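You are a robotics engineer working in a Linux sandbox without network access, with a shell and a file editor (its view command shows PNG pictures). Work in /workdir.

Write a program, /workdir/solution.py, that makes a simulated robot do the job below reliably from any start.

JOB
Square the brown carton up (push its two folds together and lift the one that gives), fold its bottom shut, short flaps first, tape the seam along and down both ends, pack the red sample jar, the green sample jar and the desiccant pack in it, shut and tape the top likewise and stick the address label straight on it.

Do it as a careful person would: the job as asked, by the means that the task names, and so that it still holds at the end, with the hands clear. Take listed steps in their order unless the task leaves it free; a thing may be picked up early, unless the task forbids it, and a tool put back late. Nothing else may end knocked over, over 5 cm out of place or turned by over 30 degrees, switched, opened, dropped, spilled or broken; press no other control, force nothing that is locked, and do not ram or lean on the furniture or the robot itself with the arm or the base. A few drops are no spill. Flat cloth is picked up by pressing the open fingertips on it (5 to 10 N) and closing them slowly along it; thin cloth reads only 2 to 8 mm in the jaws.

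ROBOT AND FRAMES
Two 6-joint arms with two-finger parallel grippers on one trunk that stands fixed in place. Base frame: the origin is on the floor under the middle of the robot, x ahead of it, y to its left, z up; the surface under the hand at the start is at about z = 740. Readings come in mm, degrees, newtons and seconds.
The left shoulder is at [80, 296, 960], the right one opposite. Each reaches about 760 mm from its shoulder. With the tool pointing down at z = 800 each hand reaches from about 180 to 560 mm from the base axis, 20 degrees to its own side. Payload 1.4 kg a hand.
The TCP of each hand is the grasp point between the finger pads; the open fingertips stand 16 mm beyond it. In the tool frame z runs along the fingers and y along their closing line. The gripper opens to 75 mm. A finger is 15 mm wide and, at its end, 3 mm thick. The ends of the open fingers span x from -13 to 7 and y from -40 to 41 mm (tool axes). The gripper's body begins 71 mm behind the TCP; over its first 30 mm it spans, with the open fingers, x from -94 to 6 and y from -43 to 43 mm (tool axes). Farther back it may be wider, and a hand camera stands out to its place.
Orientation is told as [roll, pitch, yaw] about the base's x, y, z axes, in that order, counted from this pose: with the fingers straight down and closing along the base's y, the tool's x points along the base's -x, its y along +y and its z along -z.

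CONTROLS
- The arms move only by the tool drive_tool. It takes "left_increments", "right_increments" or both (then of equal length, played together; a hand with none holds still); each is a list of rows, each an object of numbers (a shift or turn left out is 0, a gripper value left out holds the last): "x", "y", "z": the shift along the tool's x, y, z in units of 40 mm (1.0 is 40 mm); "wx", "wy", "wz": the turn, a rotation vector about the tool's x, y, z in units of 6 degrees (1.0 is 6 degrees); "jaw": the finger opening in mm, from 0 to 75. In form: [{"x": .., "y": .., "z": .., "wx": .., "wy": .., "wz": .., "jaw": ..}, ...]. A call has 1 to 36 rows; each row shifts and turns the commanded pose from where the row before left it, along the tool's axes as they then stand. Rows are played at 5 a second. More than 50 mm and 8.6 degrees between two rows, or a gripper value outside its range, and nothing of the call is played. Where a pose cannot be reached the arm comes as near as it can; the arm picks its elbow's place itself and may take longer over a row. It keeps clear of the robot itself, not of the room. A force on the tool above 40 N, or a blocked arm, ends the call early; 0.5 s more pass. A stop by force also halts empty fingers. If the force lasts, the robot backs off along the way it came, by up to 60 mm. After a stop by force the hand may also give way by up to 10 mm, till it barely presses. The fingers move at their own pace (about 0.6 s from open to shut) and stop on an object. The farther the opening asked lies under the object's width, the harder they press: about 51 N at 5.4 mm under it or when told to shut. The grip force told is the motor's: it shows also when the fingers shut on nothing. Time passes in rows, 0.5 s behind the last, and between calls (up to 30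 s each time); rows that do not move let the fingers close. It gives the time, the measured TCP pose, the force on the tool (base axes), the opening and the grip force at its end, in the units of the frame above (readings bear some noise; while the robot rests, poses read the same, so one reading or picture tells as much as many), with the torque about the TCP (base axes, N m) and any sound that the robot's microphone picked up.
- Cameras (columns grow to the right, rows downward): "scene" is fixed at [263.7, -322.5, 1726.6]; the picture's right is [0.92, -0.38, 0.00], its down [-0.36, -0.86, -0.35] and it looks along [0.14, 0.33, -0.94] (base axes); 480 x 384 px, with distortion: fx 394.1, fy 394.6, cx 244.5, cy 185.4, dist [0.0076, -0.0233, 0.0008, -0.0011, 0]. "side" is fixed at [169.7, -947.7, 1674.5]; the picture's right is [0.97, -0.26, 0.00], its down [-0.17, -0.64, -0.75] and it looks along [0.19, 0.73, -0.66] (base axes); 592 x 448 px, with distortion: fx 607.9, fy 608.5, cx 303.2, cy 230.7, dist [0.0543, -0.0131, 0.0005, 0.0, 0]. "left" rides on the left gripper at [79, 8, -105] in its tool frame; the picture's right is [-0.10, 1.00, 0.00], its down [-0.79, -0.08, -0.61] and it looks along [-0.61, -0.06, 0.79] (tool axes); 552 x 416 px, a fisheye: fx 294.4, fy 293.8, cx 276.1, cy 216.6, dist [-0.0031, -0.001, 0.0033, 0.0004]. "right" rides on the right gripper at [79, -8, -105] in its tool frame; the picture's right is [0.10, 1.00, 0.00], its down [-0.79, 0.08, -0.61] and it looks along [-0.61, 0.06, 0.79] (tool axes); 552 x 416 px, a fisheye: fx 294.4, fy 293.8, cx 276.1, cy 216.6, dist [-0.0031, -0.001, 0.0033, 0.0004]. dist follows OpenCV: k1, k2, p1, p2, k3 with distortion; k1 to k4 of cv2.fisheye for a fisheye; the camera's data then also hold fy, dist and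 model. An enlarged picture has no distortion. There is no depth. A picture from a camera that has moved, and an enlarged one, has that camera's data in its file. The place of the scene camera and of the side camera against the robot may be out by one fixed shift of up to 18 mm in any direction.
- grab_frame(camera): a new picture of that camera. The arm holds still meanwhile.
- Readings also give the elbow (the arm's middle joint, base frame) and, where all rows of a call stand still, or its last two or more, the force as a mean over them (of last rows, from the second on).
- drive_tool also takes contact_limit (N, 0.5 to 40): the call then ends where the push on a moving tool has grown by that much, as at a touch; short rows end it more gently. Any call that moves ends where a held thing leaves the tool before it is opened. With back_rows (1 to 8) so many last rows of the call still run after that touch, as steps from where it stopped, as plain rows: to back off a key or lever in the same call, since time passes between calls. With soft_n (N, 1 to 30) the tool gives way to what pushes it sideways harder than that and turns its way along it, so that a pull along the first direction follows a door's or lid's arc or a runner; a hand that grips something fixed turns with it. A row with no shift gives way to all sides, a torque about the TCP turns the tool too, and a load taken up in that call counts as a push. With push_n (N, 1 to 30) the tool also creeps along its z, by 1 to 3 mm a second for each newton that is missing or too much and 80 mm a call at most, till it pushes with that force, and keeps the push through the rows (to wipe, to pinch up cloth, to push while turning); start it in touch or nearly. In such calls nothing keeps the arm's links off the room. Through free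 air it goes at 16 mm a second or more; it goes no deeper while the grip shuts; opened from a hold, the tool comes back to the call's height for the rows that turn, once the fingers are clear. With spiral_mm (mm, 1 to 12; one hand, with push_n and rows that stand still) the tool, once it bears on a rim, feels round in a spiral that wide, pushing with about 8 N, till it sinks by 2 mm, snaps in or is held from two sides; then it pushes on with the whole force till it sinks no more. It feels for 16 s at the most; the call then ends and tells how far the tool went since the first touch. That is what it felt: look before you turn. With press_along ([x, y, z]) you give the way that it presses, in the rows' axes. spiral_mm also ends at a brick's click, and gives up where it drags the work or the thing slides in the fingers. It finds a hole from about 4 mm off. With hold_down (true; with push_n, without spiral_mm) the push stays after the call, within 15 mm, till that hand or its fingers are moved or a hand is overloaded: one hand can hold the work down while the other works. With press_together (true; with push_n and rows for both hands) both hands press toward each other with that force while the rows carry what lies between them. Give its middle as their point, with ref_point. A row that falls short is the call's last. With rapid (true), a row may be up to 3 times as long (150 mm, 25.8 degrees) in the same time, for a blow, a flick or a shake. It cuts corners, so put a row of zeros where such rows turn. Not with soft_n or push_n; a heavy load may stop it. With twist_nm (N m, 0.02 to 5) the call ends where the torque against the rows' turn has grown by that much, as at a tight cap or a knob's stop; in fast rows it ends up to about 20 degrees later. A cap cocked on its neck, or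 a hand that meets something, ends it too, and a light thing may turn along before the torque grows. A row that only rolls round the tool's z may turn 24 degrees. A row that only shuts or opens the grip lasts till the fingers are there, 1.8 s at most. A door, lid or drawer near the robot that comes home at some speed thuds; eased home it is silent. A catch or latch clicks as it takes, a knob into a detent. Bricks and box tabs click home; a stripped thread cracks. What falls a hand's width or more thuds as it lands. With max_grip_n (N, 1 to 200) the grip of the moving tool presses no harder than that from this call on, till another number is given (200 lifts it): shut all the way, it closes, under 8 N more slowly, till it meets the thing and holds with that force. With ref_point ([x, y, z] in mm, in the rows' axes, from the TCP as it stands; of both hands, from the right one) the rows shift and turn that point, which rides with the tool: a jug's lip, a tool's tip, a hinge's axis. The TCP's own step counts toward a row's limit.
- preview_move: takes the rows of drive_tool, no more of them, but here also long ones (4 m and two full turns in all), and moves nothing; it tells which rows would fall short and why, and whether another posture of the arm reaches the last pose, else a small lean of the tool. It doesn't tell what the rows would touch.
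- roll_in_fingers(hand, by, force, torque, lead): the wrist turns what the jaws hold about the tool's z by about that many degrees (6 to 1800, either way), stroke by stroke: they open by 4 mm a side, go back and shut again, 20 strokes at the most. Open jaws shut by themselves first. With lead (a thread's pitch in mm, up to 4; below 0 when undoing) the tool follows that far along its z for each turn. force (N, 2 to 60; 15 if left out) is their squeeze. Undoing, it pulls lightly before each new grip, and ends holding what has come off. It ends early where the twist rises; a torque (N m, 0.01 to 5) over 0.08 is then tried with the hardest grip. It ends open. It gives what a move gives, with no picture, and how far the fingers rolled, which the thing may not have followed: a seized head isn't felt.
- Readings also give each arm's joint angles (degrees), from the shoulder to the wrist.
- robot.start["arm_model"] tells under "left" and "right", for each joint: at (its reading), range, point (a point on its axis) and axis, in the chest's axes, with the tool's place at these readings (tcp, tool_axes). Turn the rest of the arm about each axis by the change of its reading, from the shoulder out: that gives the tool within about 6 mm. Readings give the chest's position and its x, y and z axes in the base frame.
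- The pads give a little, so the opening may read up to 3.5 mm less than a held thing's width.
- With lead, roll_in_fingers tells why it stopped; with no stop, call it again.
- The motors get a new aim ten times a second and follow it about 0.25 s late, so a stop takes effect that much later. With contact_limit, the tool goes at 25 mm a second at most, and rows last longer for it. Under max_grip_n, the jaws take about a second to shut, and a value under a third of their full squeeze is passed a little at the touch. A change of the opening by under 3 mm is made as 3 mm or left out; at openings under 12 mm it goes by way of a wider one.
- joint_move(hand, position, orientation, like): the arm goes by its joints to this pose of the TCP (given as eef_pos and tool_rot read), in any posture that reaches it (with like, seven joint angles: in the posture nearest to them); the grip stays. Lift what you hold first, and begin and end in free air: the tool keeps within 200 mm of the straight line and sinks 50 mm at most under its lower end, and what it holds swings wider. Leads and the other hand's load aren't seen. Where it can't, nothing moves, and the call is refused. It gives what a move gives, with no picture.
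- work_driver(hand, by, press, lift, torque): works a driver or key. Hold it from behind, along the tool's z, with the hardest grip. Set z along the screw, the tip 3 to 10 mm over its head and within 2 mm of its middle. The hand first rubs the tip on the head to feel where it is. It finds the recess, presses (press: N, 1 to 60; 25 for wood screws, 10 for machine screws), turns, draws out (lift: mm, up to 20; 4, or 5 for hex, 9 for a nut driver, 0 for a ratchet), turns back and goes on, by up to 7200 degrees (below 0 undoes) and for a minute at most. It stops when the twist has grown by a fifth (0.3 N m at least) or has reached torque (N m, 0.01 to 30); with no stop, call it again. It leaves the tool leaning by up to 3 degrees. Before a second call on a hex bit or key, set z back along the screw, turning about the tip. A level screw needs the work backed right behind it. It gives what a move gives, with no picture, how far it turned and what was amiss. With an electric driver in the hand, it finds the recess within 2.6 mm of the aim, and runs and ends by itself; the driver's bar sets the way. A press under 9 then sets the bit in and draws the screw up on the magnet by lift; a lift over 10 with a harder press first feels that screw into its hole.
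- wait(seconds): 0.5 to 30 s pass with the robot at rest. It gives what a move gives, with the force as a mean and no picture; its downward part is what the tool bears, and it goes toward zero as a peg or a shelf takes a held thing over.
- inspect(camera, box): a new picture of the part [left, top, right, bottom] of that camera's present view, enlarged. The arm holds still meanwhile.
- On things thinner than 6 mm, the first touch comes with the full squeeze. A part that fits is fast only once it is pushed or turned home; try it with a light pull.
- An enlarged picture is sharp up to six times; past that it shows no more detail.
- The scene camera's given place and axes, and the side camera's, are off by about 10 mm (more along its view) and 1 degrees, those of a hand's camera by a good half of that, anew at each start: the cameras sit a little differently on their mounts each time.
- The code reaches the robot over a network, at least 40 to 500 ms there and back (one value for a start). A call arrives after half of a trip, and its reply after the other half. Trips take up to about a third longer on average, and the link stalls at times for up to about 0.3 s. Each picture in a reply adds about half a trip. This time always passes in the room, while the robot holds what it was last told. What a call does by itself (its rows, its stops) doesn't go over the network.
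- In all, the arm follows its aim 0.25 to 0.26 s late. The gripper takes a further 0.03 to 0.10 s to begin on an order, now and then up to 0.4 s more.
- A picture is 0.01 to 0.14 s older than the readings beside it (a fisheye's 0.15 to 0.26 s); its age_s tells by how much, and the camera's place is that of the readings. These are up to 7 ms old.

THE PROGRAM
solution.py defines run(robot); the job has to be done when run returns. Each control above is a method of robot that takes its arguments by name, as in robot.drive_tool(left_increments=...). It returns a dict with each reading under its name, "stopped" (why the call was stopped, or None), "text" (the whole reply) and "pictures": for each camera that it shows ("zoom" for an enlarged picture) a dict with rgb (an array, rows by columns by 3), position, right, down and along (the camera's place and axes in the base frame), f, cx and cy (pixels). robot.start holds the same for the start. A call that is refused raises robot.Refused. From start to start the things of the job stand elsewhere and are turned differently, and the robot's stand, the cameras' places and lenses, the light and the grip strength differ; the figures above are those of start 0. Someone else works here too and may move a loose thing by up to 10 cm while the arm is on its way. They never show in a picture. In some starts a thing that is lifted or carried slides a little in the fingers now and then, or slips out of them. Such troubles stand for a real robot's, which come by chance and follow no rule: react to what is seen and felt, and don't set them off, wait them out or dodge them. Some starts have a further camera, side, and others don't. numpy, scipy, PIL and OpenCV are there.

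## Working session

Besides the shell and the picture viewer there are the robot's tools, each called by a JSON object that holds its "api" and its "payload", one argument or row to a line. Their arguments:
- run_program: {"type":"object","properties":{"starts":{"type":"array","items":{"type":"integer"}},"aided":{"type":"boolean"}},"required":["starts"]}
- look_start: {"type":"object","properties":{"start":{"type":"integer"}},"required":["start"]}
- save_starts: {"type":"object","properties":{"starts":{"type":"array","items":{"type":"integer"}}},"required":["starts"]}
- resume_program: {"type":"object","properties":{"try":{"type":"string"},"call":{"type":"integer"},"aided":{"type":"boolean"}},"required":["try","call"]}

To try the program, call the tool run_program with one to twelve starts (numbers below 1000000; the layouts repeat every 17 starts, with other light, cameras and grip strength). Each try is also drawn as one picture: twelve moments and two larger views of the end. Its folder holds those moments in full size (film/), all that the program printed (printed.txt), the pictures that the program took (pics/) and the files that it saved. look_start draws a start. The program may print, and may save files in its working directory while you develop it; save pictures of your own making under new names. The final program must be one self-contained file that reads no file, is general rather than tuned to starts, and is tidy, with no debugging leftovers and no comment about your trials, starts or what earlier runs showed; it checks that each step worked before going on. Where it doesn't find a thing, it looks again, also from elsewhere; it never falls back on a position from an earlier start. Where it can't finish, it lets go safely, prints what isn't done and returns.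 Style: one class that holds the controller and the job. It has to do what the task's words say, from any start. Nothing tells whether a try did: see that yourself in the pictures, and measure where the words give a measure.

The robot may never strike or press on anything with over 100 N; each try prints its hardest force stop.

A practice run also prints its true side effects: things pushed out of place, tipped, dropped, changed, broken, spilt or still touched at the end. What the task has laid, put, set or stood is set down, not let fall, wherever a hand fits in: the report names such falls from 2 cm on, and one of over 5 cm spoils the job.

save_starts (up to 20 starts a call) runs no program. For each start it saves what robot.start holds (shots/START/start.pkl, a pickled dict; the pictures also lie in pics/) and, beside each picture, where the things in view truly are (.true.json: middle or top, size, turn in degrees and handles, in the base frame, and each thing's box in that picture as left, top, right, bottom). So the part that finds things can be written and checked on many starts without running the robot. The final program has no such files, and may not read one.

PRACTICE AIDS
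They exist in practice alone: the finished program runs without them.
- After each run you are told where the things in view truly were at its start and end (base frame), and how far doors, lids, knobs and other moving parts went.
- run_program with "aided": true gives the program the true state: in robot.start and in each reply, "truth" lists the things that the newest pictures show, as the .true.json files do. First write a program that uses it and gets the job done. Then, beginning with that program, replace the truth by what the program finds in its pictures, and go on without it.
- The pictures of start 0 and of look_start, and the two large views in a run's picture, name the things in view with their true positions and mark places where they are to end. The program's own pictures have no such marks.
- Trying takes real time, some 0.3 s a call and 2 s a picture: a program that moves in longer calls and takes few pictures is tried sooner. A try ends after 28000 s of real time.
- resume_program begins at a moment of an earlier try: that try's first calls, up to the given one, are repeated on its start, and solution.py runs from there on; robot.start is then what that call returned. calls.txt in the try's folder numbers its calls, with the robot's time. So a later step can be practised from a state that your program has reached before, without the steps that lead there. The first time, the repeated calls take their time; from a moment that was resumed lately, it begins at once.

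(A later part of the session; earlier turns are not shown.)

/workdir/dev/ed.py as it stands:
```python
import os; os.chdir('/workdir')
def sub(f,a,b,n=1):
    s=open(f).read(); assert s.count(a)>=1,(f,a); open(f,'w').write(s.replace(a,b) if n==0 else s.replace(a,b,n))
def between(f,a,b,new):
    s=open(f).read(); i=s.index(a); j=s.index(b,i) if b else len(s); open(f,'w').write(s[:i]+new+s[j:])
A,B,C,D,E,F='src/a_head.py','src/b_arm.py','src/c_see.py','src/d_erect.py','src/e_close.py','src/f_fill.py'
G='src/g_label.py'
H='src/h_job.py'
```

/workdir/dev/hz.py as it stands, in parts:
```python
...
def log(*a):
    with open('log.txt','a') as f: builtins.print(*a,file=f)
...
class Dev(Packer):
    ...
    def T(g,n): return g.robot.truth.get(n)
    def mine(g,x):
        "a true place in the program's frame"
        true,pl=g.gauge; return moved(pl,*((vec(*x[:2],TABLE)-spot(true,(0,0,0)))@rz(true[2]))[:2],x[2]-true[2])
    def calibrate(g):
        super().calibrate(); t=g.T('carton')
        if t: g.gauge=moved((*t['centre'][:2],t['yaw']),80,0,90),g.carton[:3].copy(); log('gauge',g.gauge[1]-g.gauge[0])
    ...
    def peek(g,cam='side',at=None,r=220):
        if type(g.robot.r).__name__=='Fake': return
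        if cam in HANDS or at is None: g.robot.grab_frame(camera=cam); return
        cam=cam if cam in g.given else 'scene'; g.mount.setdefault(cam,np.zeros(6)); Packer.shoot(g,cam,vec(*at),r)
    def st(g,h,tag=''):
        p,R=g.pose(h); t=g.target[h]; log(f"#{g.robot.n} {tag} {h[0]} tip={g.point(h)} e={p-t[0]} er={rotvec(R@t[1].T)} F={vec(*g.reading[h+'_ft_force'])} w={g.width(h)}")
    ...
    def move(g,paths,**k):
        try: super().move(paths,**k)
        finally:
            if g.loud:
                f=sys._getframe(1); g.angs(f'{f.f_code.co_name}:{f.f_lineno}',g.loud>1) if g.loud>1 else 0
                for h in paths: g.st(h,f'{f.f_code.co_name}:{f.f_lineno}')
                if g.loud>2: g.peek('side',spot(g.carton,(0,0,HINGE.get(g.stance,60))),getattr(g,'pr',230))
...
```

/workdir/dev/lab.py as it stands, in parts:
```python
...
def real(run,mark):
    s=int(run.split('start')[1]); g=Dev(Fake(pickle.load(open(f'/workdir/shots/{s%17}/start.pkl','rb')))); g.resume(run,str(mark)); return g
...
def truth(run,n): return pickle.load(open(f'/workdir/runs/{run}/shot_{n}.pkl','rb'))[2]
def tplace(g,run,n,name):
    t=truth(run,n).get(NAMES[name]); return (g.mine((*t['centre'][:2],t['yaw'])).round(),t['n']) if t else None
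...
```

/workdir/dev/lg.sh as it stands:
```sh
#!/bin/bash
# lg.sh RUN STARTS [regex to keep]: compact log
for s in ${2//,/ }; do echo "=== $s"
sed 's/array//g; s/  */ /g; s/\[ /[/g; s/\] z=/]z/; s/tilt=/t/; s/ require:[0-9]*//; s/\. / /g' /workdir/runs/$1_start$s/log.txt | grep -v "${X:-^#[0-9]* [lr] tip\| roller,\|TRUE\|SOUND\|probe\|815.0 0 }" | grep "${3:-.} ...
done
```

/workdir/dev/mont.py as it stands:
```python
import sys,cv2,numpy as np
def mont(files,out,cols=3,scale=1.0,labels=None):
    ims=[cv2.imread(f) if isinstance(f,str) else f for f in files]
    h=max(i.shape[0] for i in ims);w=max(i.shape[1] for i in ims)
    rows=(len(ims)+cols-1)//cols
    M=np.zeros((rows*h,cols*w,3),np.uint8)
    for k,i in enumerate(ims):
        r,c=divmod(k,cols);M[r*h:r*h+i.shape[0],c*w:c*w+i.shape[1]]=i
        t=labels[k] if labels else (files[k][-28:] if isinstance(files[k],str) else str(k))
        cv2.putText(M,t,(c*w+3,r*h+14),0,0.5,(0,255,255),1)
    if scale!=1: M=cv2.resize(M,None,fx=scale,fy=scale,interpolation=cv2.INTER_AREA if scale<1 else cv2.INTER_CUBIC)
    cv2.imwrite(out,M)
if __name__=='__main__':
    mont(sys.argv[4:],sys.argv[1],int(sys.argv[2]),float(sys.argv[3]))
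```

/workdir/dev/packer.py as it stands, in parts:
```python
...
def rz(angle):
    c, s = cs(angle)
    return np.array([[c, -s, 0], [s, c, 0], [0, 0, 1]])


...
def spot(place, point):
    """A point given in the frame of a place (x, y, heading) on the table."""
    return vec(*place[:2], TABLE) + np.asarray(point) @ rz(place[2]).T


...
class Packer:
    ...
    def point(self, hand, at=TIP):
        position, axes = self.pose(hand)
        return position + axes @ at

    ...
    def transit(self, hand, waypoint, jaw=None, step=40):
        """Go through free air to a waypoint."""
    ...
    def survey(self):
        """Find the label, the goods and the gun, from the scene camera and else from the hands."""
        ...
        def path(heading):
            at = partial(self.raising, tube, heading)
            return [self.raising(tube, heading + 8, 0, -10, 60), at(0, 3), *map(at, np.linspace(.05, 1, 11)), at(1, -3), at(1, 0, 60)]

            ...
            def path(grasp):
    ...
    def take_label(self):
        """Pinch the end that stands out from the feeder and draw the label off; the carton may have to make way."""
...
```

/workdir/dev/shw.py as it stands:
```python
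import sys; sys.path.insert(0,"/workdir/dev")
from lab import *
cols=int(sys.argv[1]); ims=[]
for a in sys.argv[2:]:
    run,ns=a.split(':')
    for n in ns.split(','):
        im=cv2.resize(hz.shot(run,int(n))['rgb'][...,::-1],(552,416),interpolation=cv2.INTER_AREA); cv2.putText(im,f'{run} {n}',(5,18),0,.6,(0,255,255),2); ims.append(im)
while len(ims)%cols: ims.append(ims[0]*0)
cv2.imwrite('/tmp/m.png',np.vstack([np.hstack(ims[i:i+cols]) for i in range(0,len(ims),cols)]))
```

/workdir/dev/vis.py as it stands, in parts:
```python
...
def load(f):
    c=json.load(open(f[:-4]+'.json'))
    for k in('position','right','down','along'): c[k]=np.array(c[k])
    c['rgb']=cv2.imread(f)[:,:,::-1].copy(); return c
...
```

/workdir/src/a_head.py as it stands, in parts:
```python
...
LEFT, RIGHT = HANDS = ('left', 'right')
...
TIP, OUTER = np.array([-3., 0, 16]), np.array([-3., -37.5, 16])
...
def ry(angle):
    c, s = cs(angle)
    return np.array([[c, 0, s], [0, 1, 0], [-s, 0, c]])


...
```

```bash
cd /workdir; cat src/g_label.py
```

```text
    # ---- the label

    def see_label(self, origin, axes):
        """The label's place in a plane over the carton, or None."""
        camera = self.view(self.shoot('scene', origin, 200))
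        camera |= {'position': (camera['position'] - origin) @ axes, 'axes': axes.T @ camera['axes']}
        parts = [('bare', 2, 0, 0, 57, 38), ('bare', -1, 0, 0, 69, 50)]
        place, score = self.match(camera, (0, 0), (95, 70), 0, parts, range(-24, 25, 4), 1)
        return place if score > .5 else None

    def take_label(self):
        """Pinch the end that stands out from the feeder and draw the label off; the carton may have to make way."""
        self.look_for('label')
        feeder = self.place['label']

        def plan(option):
            self.things['carton'] = self.boards(np.r_[self.stations[TAPING] - option[0] * EY, self.carton[3:]])
            return {LEFT: [local(feeder, (x, 0, z), aim(0, *option[1:])) for x, z in ((-90, 85), (-40, 75), (-70, 84), (-110, 160))]}

        option = self.choose(product((0, 40, 70, 100), (65, 55), (90, -90)), plan, without=('feeder',), opening=30)
        path = plan(option)[LEFT]
        self.expect()
        self.bring(TAPING, option[0])
        self.transit(LEFT, path[0], jaw=30)
        self.move({LEFT: path[1]}, step=8, hold=1)
        self.grip(LEFT, 0)
        self.move({LEFT: path[2:]}, step=10)
        sheet = np.array(list(product((-17, 40, 97), (-38, 38), [0]))) @ (rz(feeder[2]) @ ry(40)).T
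        self.load[LEFT], self.held = TIP + sheet @ path[-1][1], (LEFT, 'label', partial(self.return_label, path))

    def return_label(self, path):
        self.transit(LEFT, shifted(path[-1], 30 * EZ), step=20)
        self.move({LEFT: [shifted(path[1], 85 * EZ), path[1]]}, step=8)
        self.release(LEFT, 20)
        self.move({LEFT: path[0]})

    def stick_label(self):
        """Lay the label on a long flap, along the seam, and pin it there while the left hand lets go."""
        if not self.held:
            self.take_label()
        place, top = self.facing(TAPING), HINGE[UPRIGHT] + CARD
        roll = -90 * np.sign(self.load[LEFT][-1, 1])

        def lay(x, z):
            return local(place, (x, 0, top + z), aim(0, 70, roll))

        def pin(z, force=0):
            return local(place, (36, 0, top + z), aim(108, 35), -force * EZ)

        self.transit(LEFT, lay(-40, 110), step=20)
        self.move({LEFT: lay(-35, 75)}, step=8, hold=3)
        axes = rz(place[2]) @ ry(37)
        seen = self.see_label(self.point(LEFT) + axes @ (40, 0, 0), axes)
        if seen is None:
            self.release(LEFT, 0)
        require(seen is not None, 'the label is not in the fingers')
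        place = moved(place, 0, -38 - seen[1], -seen[2])
        self.move({LEFT: [lay(-35, 70), lay(-32, 50), lay(-35, 30), lay(-38, 18)]}, step=6)
        self.probe()
        self.transit(RIGHT, pin(40), jaw=0)
        self.move({RIGHT: [pin(0), pin(0, 8)]}, step=8, hold=1)
        self.release(LEFT, 12)
        self.labelled = 'laid'
        self.move({LEFT: [lay(-80, 18), lay(-140, 60)]}, step=8)
        self.move({RIGHT: [pin(0), pin(40)]})

    def press_label(self):
        """Make sure that the label lies straight, and press it down all over."""
        place, top = moved(self.facing(TAPING), 0, -38), HINGE[UPRIGHT] + CARD
        seen = self.see_label(spot(place, top * EZ), rz(place[2]))
        require(seen is not None and abs(seen[2]) < 8, 'the label does not lie straight on the carton')
        place, dab = moved(place, *seen), ((9, 0), (0, 0), (0, 10), (0, 10), (0, 10), (9, 0))
        for opening, way_along in ((16, -1), (56, 1)):
            self.touch([(spot(place, (x * way_along, 0, top)), *moment) for x in np.linspace(-48, 48, 6) for moment in dab],
                       [(place[2], pitch) for pitch in (15, 30)], opening, ('carton',))
            self.probe()
        self.labelled = 'stuck'
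```

```bash
cd /workdir; W=150 bash dev/lg.sh 101 65 | tail -22 | cut -c1-130; W=150 bash dev/lg.sh 101 70 | tail -14 | cut -c1-130; for s in 65 70; do ls runs/101_start$s/shot_{48,49,5,6}*.pkl 2>/dev/null| sed 's/.*shot_//; s/.pkl//' | awk '$1>480' | sort -n | tr '\n' ' '; echo; done; sed -n 483,500p runs/101_start65/calls.txt | tr '\n' ';'
```

```text
#495 TROUBLE the label is not in the fingers stick_label:1802
#496 snap bbf=90 btf=90 fbf=90 ftf=90 ltf=90 rbf=90 rtf=90 rw=90 [452.5 -137.3 146.5]z792 t90
#505 seen [454 -137 -34 91 90 90 90 90] | ftf=90 rtf=90 [452.5 -137.3 146.5]z792 t90? >stick_label
 label seen None
#515 TROUBLE the label is not in the fingers stick_label:1802
#516 snap bbf=90 btf=90 fbf=90 ftf=90 ltf=90 rbf=90 rtf=90 rw=90 [452.5 -137.3 146.5]z792 t90
#524 seen [454 -137 -34 91 90 90 90 90] | ftf=90 rtf=90 [452.5 -137.3 146.5]z792 t90? >stick_label
#529 STOP stopped in row 2 (left hand): the force on the tool passed its limit at 40 N (the readings are from after the stop); the
#529 TROUBLE stopped in row 2 (left hand): the force on the tool passed its limit at 40 N (the readings are from after the stop); 
#530 snap bbf=90 btf=90 ftf=90 ltf=90 rbf=90 rtf=90 rw=90 [452.5 -137.3 146.5]z792 t90?
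#538 seen [454 -137 -34 91 90 90 90 90] | ftf=90 rtf=90 [452.5 -137.3 146.5]z792 t90? >stick_label
 label seen None
#548 TROUBLE the label is not in the fingers stick_label:1802
#549 snap bbf=90 btf=90 fbf=90 ftf=90 ltf=90 rbf=90 rtf=90 rw=90 [452.5 -137.3 146.5]z792 t90
#558 seen [454 -137 -34 91 90 90 90 90] | ftf=90 rtf=90 [452.5 -137.3 146.5]z792 t90? >stick_label
#562 TROUBLE no posture fits stick_label:1786 take_label:1766 choose:545
#563 snap btf=90 ftf=90 rtf=90 rw=90 [452.5 -137.3 146.5]z792 t90?
#571 seen [454 -137 -34 91 90 90 90 90] | ftf=90 rtf=90 [452.5 -137.3 146.5]z792 t90? >stick_label
#573 TROUBLE no posture fits stick_label:1786 take_label:1766 choose:545
#574 snap bbf=90 btf=90 ftf=90 ltf=90 rbf=90 rtf=90 rw=90 [452.5 -137.3 146.5]z792 t90
halted
== end call 574 t=1346.2
#579 seen [482 -141 -34 90 90 90 90 90] | ftf=90 rtf=90 [481.5 -141.2 146.5]z792 t90? >stick_label
 label seen None
#589 TROUBLE the label is not in the fingers stick_label:1802
#590 snap bbf=90 btf=90 fbf=90 ftf=90 ltf=90 rbf=90 rtf=90 rw=90 [481.5 -141.2 146.5]z792 t90
#598 seen [482 -141 -34 90 90 90 90 90] | ftf=90 rtf=90 [481.5 -141.2 146.5]z792 t90? >stick_label
 label seen None
#608 TROUBLE the label is not in the fingers stick_label:1802
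#609 snap bbf=90 btf=90 fbf=90 ftf=90 ltf=90 rbf=90 rtf=90 rw=90 [481.5 -141.2 146.5]z792 t90
#617 seen [482 -141 -34 90 90 90 90 90] | ftf=90 rtf=90 [481.5 -141.2 146.5]z792 t90? >stick_label
 label seen None
#627 TROUBLE the label is not in the fingers stick_label:1802
#628 snap bbf=90 btf=90 fbf=90 ftf=90 ltf=90 rbf=90 rtf=90 rw=90 [481.5 -141.2 146.5]z792 t90
halted
== end call 628 t=1320.7
481 483 484 485 487 494 503 504 505 507 514 522 523 524 526 536 537 538 540 547 556 557 558 560 562 569 570 571 573 
481 482 487 488 489 491 493 502 504 508 511 514 551 552 553 555 557 558 559 561 568 577 578 579 581 588 596 597 598 600 607 615 616 617 619 626 
483 1163.7 s inspect;484 1164.2 s grab_frame;485 1164.7 s grab_frame;486 1169.4 s drive_tool;487 1169.7 s grab_frame;488 1177.4 s drive_tool;489 1179.9 s drive_tool;490 1181.3 s drive_tool;491 1184.8 s drive_tool;492 1190.3 s drive_tool;493 1192.8 s drive_tool;494 1193.1 s inspect;495 1194.6 s drive_tool;496 1194.9 s inspect;497 1196.3 s drive_tool;498 1200.8 s drive_tool;499 1202.0 s drive_tool;500 1206.3 s drive_tool;
```

```bash
cd /workdir; python3 dev/shw.py 3 101_start65:487,494,507,514 101_start70:561,568 ; cat > /tmp/a.py <<'X'
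import sys; sys.path.insert(0,"/workdir/dev")
from lab import *
for run,m,ns in (('101_start65','trouble495',(487,494,503,507,514,522,526,536,540,547,556)),('101_start70','trouble569',(561,568,581,588,600))):
    g=real(run,m); print(g.place['label'],g.gauge[1]-g.gauge[0])
    for n in ns:
        t=truth(run,n)['address label']; print(n,tplace(g,run,n,'label'),t['centre'],t['tilt'])
X
python3 /tmp/a.py; grep -A2 "^#496\|^#530" runs/101_start65/log.txt | grep "l tip"; grep -A2 "^#570" runs/101_start70/log.txt | grep "l tip"
```

```text
[666.5 245.5  -7.2] [-1.2  4.   0.5]
487 (array([669., 246., -97.]), 487) [673.0, 240.0, 815.0] 0
494 (array([669., 246., -97.]), 494) [673.0, 240.0, 815.0] 0
503 (array([669., 246., -97.]), 503) [673.0, 240.0, 815.0] 0
507 (array([669., 246., -97.]), 507) [673.0, 240.0, 815.0] 0
514 (array([669., 246., -97.]), 514) [673.0, 240.0, 815.0] 0
522 (array([669., 246., -97.]), 522) [673.0, 240.0, 815.0] 0
526 (array([669., 246., -97.]), 526) [673.0, 240.0, 815.0] 0
536 (array([392., 272., -61.]), 536) [396.0, 269.0, 986.0] 89
540 (array([568., 222.,  79.]), 540) [572.0, 217.0, 902.0] 106
547 (array([ 399., -111.,   32.]), 547) [400.0, -114.0, 931.0] 105
556 (array([358., 307.,  56.]), 556) [363.0, 304.0, 1042.0] 92
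[705.5  70.  -32. ] [8.3 4.8 0.5]
561 (array([ 708.,   68., -122.]), 561) [703.0, 62.0, 815.0] 0
568 (array([ 708.,   68., -122.]), 568) [703.0, 62.0, 815.0] 0
581 (array([ 708.,   68., -122.]), 581) [703.0, 62.0, 815.0] 0
588 (array([ 709.,   68., -122.]), 588) [704.0, 62.0, 815.0] 0
600 (array([ 709.,   68., -122.]), 600) [704.0, 62.0, 815.0] 0
#496  l tip=[ 427.4 -120.4  929.5] e=[ 2.8 -2.3  6.7] er=[-0.1 -0.2  0.1] F=[-0.2 -0.6  1.5] w=0.0
#530  l tip=[626.3 249.  820.9] e=[0. 0. 0.] er=[0. 0. 0.] F=[ 0.2 -0.3  0.1] w=0.0
#570  l tip=[ 454.2 -122.2  930. ] e=[ 1. -1.  7.] er=[-0.6 -0.3 -0.2] F=[-0.6 -0.1  1.5] w=0.0
```

View /tmp/m.png

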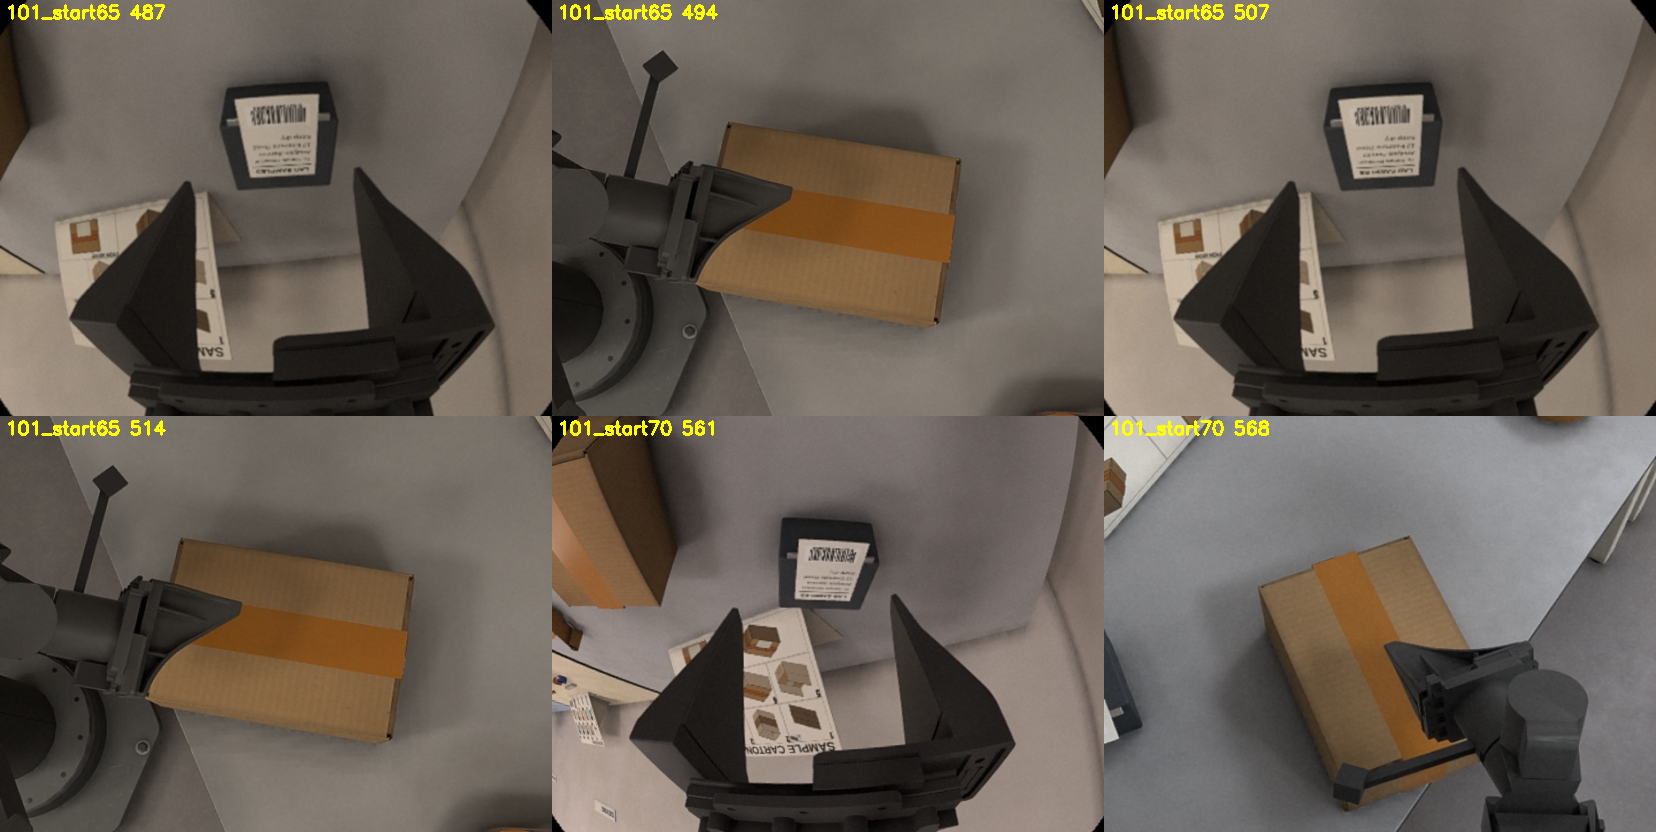

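```bash
cd /workdir; cat > dev/lab_label.py <<'X'
from hz import *
def test(g,variant):
    g.calibrate(); g.survey(); g.bring=lambda *a:None
    grip=g.grip
    def spy(hand,opening,**k):
        at=spot(g.place['label'],(-40,0,75)); g.st('left','before'); g.peek('left'); g.peek('side',at,90); log('  local tip',(g.point('left')-spot(g.place['label'],(0,0,0)))@rz(g.place['label'][2]))
        grip(hand,opening,**k); g.st('left','after'); g.peek('left'); g.peek('side',at,90)
    g.grip=spy
    try: g.take_label()
    except RuntimeError as e: log('TROUBLE',e)
    g.peek('left'); g.peek('side',g.point('left'),130); t=g.T('address label'); log('label',g.mine((*t['centre'][:2],t['yaw'])),t['centre'][2],t['tilt'],'tip',g.point('left'),g.place['label'])
X
cat > solution.py <<'X'
import sys; sys.path.insert(0,'/workdir/dev')
from lab_label import *
def run(robot): test(Dev(robot),0)
X
python3 dev/shw.py 3 101_start53:$(ls runs/101_start53/shot_*.pkl | sed 's/.*shot_//; s/.pkl//' | awk '$1>378' | sort -n | head -9 | tr '\n' ',' | sed 's/,$//'); cp /tmp/m.png /tmp/m53.png
```

```text
(no output)
```

{"api": "run_program", "payload": {
  "starts": [65,70],
  "aided": true
}}

```text
start 65: the program ran to its end; ended at 112 s after 54 calls; force stops 0; side effects: parcel label is still touched; picture: runs/102_start65/film.png
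truly, at the start (base frame, mm): red sample jar middle [450.0, 153.0, 760.0], turned -171.0 degrees; brown carton inside top [450.0, -33.0, 823.0], turned -93.0 degrees; green sample jar middle [495.0, 326.0, 760.0], turned -4.0 degrees; desiccant pack middle [417.0, 257.0, 752.0], turned -98.0 degrees; address label middle [673.0, 240.0, 815.0], turned -97.0 degrees; brown carton front bottom flap middle [404.0, -30.0, 742.0], turned to 0.0 degrees (shut 90.0, open 0.0); brown carton left bottom flap middle [410.0, 4.0, 748.0], turned to 0.0 degrees (shut 90.0, open 0.0); brown carton back bottom flap middle [395.0, -190.0, 751.0], turned to 0.0 degrees (shut 90.0, open 0.0); brown carton left wall middle [497.0, 0.0, 748.0], turned to 2.0 degrees (shut 90.0, open 0.0); brown carton back wall middle [487.0, -195.0, 751.0], turned to 178.0 degrees (shut 90.0, open 0.0); brown carton right wall middle [485.0, -230.0, 745.0], turned to 2.0 degrees (shut 90.0, open 0.0); brown carton left top flap middle [584.0, -5.0, 748.0], turned to 0.0 degrees (shut 90.0, open 0.0); brown carton front top flap middle [586.0, -40.0, 742.0], turned to 0.0 degrees (shut 90.0, open 0.0); brown carton back top flap middle [578.0, -200.0, 751.0], turned to 0.0 degrees (shut 90.0, open 0.0); label feeder middle [698.0, 237.0, 777.0], turned -97.0 degrees
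truly, at the end (base frame, mm): brown carton middle [495.0, -35.0, 742.0], turned -93.0 degrees; red sample jar middle [450.0, 153.0, 760.0], turned -171.0 degrees; brown carton inside top [450.0, -33.0, 823.0], turned -93.0 degrees; green sample jar middle [495.0, 326.0, 760.0], turned -4.0 degrees; desiccant pack middle [417.0, 257.0, 752.0], turned -98.0 degrees; address label middle [599.0, 254.0, 874.0], turned -97.0 degrees; label feeder middle [698.0, 237.0, 777.0], turned -97.0 degrees; brown carton left wall middle [497.0, 0.0, 748.0], turned to 2.0 degrees (shut 90.0, open 0.0); brown carton left top flap middle [584.0, -5.0, 748.0], turned to 0.0 degrees (shut 90.0, open 0.0); brown carton left bottom flap middle [410.0, 4.0, 748.0], turned to 0.0 degrees (shut 90.0, open 0.0); brown carton front top flap middle [586.0, -40.0, 742.0], turned to 0.0 degrees (shut 90.0, open 0.0); brown carton front bottom flap middle [404.0, -30.0, 742.0], turned to 0.0 degrees (shut 90.0, open 0.0)
truly, parts that move: brown carton front bottom flap turns from 90 (shut) to 0 (open) degrees: 0 at the start, 0 to 0 on the way, 0 at the end; brown carton left bottom flap turns from 90 (shut) to 0 (open) degrees: 0 at the start, 0 to 0 on the way, 0 at the end; brown carton back bottom flap turns from 90 (shut) to 0 (open) degrees: 0 at the start, 0 to 0 on the way, 0 at the end; brown carton left wall turns from 90 (shut) to 0 (open) degrees: 2 at the start, 2 to 2 on the way, 2 at the end; brown carton back wall turns from 90 (shut) to 0 (open) degrees: 178 at the start, 178 to 178 on the way, 178 at the end; brown carton right wall turns from 90 (shut) to 0 (open) degrees: 2 at the start, 2 to 2 on the way, 2 at the end; brown carton left top flap turns from 90 (shut) to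 0 (open) degrees: 0 at the start, 0 to 0 on the way, 0 at the end; brown carton front top flap turns from 90 (shut) to 0 (open) degrees: 0 at the start, 0 to 0 on the way, 0 at the end

start 70: the program ran to its end; ended at 95 s after 54 calls; force stops 0; side effects: none; picture: runs/102_start70/film.png
truly, at the start (base frame, mm): brown carton middle [500.0, -211.0, 742.0], turned -73.0 degrees; red sample jar middle [569.0, 140.0, 760.0], turned 179.0 degrees; brown carton inside top [458.0, -224.0, 823.0], turned -73.0 degrees; green sample jar middle [451.0, 72.0, 760.0], turned 68.0 degrees; desiccant pack middle [564.0, 8.0, 752.0], turned 129.0 degrees; address label middle [703.0, 62.0, 815.0], turned -123.0 degrees; brown carton left bottom flap middle [407.0, -203.0, 748.0], turned to 0.0 degrees (shut 90.0, open 0.0); brown carton front bottom flap middle [413.0, -238.0, 742.0], turned to 0.0 degrees (shut 90.0, open 0.0); brown carton left wall middle [490.0, -178.0, 748.0], turned to 2.0 degrees (shut 90.0, open 0.0); brown carton back bottom flap middle [459.0, -391.0, 751.0], turned to 0.0 degrees (shut 90.0, open 0.0); brown carton left top flap middle [574.0, -153.0, 748.0], turned to 0.0 degrees (shut 90.0, open 0.0); brown carton back wall middle [547.0, -365.0, 751.0], turned to 178.0 degrees (shut 90.0, open 0.0); brown carton front top flap middle [588.0, -185.0, 742.0], turned to 0.0 degrees (shut 90.0, open 0.0); brown carton back top flap middle [634.0, -338.0, 751.0], turned to 0.0 degrees (shut 90.0, open 0.0); blue tape gun middle [585.0, -560.0, 769.0], turned 25.0 degrees
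truly, at the end (base frame, mm): brown carton middle [500.0, -211.0, 742.0], turned -73.0 degrees; red sample jar middle [569.0, 140.0, 760.0], turned 179.0 degrees; brown carton inside top [458.0, -224.0, 823.0], turned -73.0 degrees; green sample jar middle [451.0, 72.0, 760.0], turned 68.0 degrees; desiccant pack middle [564.0, 8.0, 752.0], turned 129.0 degrees; address label middle [703.0, 62.0, 815.0], turned -123.0 degrees; label feeder middle [725.0, 48.0, 777.0], turned -123.0 degrees; brown carton left top flap middle [574.0, -153.0, 748.0], turned to 0.0 degrees (shut 90.0, open 0.0); brown carton front top flap middle [588.0, -185.0, 742.0], turned to 0.0 degrees (shut 90.0, open 0.0); brown carton left wall middle [490.0, -178.0, 748.0], turned to 2.0 degrees (shut 90.0, open 0.0); brown carton left bottom flap middle [407.0, -203.0, 748.0], turned to 0.0 degrees (shut 90.0, open 0.0); brown carton front bottom flap middle [413.0, -238.0, 742.0], turned to 0.0 degrees (shut 90.0, open 0.0)
truly, parts that move: brown carton left bottom flap turns from 90 (shut) to 0 (open) degrees: 0 at the start, 0 to 0 on the way, 0 at the end; brown carton front bottom flap turns from 90 (shut) to 0 (open) degrees: 0 at the start, 0 to 0 on the way, 0 at the end; brown carton left wall turns from 90 (shut) to 0 (open) degrees: 2 at the start, 2 to 2 on the way, 2 at the end; brown carton back bottom flap turns from 90 (shut) to 0 (open) degrees: 0 at the start, 0 to 0 on the way, 0 at the end; brown carton left top flap turns from 90 (shut) to 0 (open) degrees: 0 at the start, 0 to 0 on the way, 0 at the end; brown carton back wall turns from 90 (shut) to 0 (open) degrees: 178 at the start, 178 to 178 on the way, 178 at the end; brown carton front top flap turns from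 90 (shut) to 0 (open) degrees: 0 at the start, 0 to 0 on the way, 0 at the end; brown carton back top flap turns from 90 (shut) to 0 (open) degrees: 0 at the start, 0 to 0 on the way, 0 at the end
```

```bash
cd /workdir; tail -qn4 runs/102_start{65,70}/log.txt | cut -c1-150; ls runs/102_start70/pics | grep png | tail -6 | tr '\n' ' '; F=""; for s in 65 70; do F="$F $(ls runs/102_start$s/pics/*.png | tail -6 | head -4)"; done; python3 dev/mont.py /tmp/m.png 4 0.7 $F
```

```text
#46 before l tip=[626.1 248.3 821.3] e=[-0.7 -1.6  6. ] er=[-0.3 -0.9 -0. ] F=[-2.5 -0.8  1.1] w=30.4
  local tip [-40.5  -1.7  81.3]
#49 after l tip=[626.4 248.3 820.6] e=[-0.4 -1.7  5.4] er=[-0.  -0.6 -0.1] F=[-2.7 -0.1  1.4] w=0.0
label [594.6 259.3 -96.5] 874.0 38 tip [558.6 258.4 897.3] [666.5 245.5  -6.4]
#46 before l tip=[665.6  95.1 822.6] e=[-4.5  3.9  7.6] er=[ 0.2 -0.3 -0.1] F=[-19.8   6.4   8. ] w=29.4
  local tip [-45.9   0.9  82.6]
#49 after l tip=[660.2  99.3 808.2] e=[-9.7  7.8 -6.1] er=[1.2 2.7 0.6] F=[-16.1   6.5   8.2] w=0.0
label [ 707.4   68.3 -122.6] 815.0 0 tip [613.8 126.2 897.1] [704.  70. -32.]
060_left.png 061_zoom.png 063_left.png 064_zoom.png 066_left.png 068_zoom.png 
```

View /tmp/m.png

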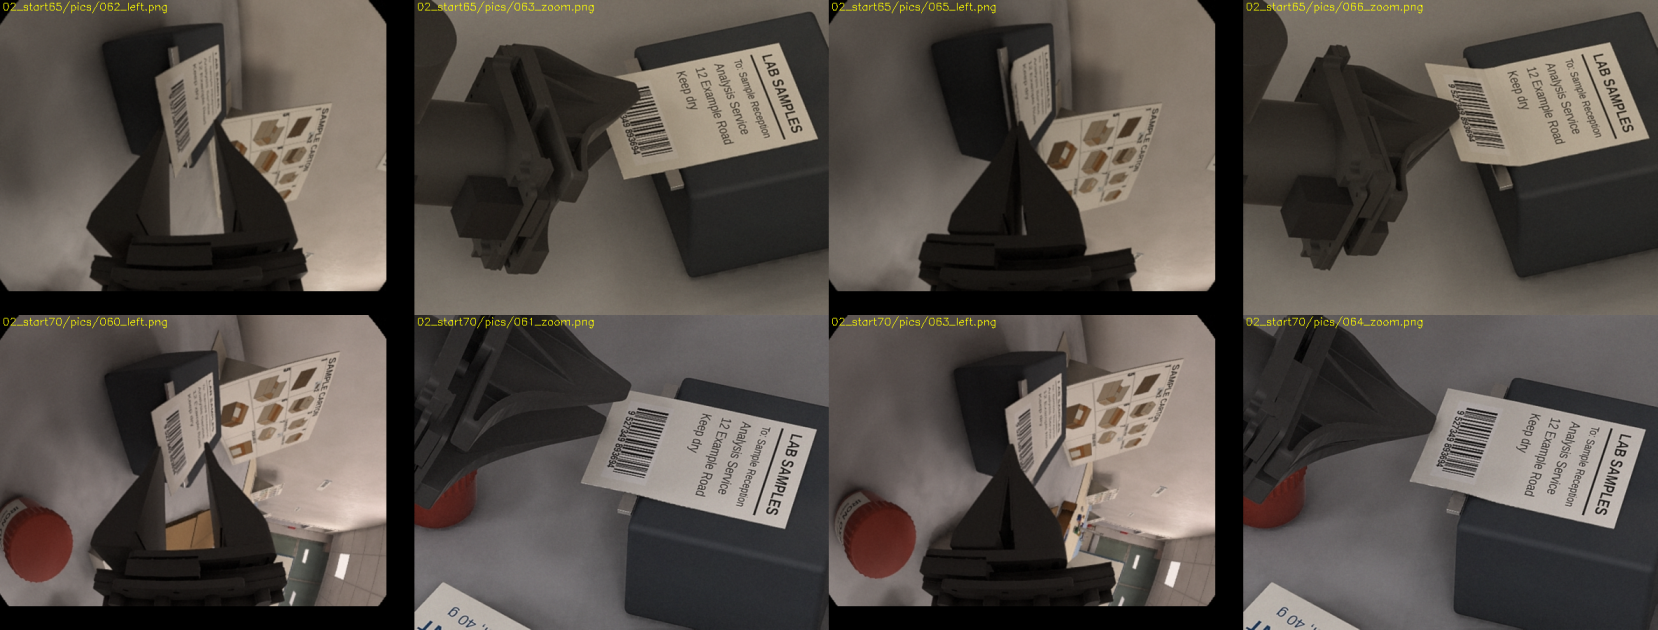

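```bash
cd /workdir; cat > /tmp/p.py <<'X'
import sys; sys.path.insert(0,'/workdir/dev')
from ed import *
sub(G,"((-90, 85), (-40, 75), (-70, 84), (-110, 160))","((-95, 82), (-40, 72), (-70, 84), (-110, 160))")
sub(G,"without=('feeder',), opening=30)","without=('feeder',), opening=48)")
between(G,"        self.transit(LEFT, path[0], jaw=30)","    def return_label","""        self.transit(LEFT, path[0], jaw=48)
        self.move({LEFT: path[1]}, step=8, hold=1)
        sheet = np.array(list(product((-17, 40, 97), (-38, 38), [0]))) @ (rz(feeder[2]) @ ry(40)).T
        self.load[LEFT], self.held = TIP + sheet @ path[-1][1], (LEFT, 'label', partial(self.return_label, path))
        self.grip(LEFT, 0)
        self.move({LEFT: path[2:]}, step=10)

""")
X
python3 /tmp/p.py; python3 - <<'X'
import cv2
im=cv2.imread('/tmp/m53.png'); cv2.imwrite('/tmp/m.png',cv2.resize(im,None,fx=.8,fy=.8,interpolation=cv2.INTER_AREA))
X
grep -A2 "^#384" /workdir/runs/101_start53/log.txt | cut -c1-120
```

```text
#384 snap bbf=90 fbf=90 lbf=90 rbf=90 rw=88 [ 489.4 -150.9   91.3] z=792 tilt=90?
#384  l tip=[ 381.3  307.5 1018.3] e=[0. 0. 0.] er=[0. 0. 0.] F=[-0.5 -0.5 -0.5] w=75.0
#384  r tip=[469.8 150.1 885.4] e=[0. 0. 0.] er=[0. 0. 0.] F=[ 0.8  0.6 -0.2] w=17.9
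#394 seen [ 491 -154   92   88    2    0    3    3] | rw=88 [ 489.4 -150.9   91.3] z=792 tilt=90?
#394 t=866 -> pack
```

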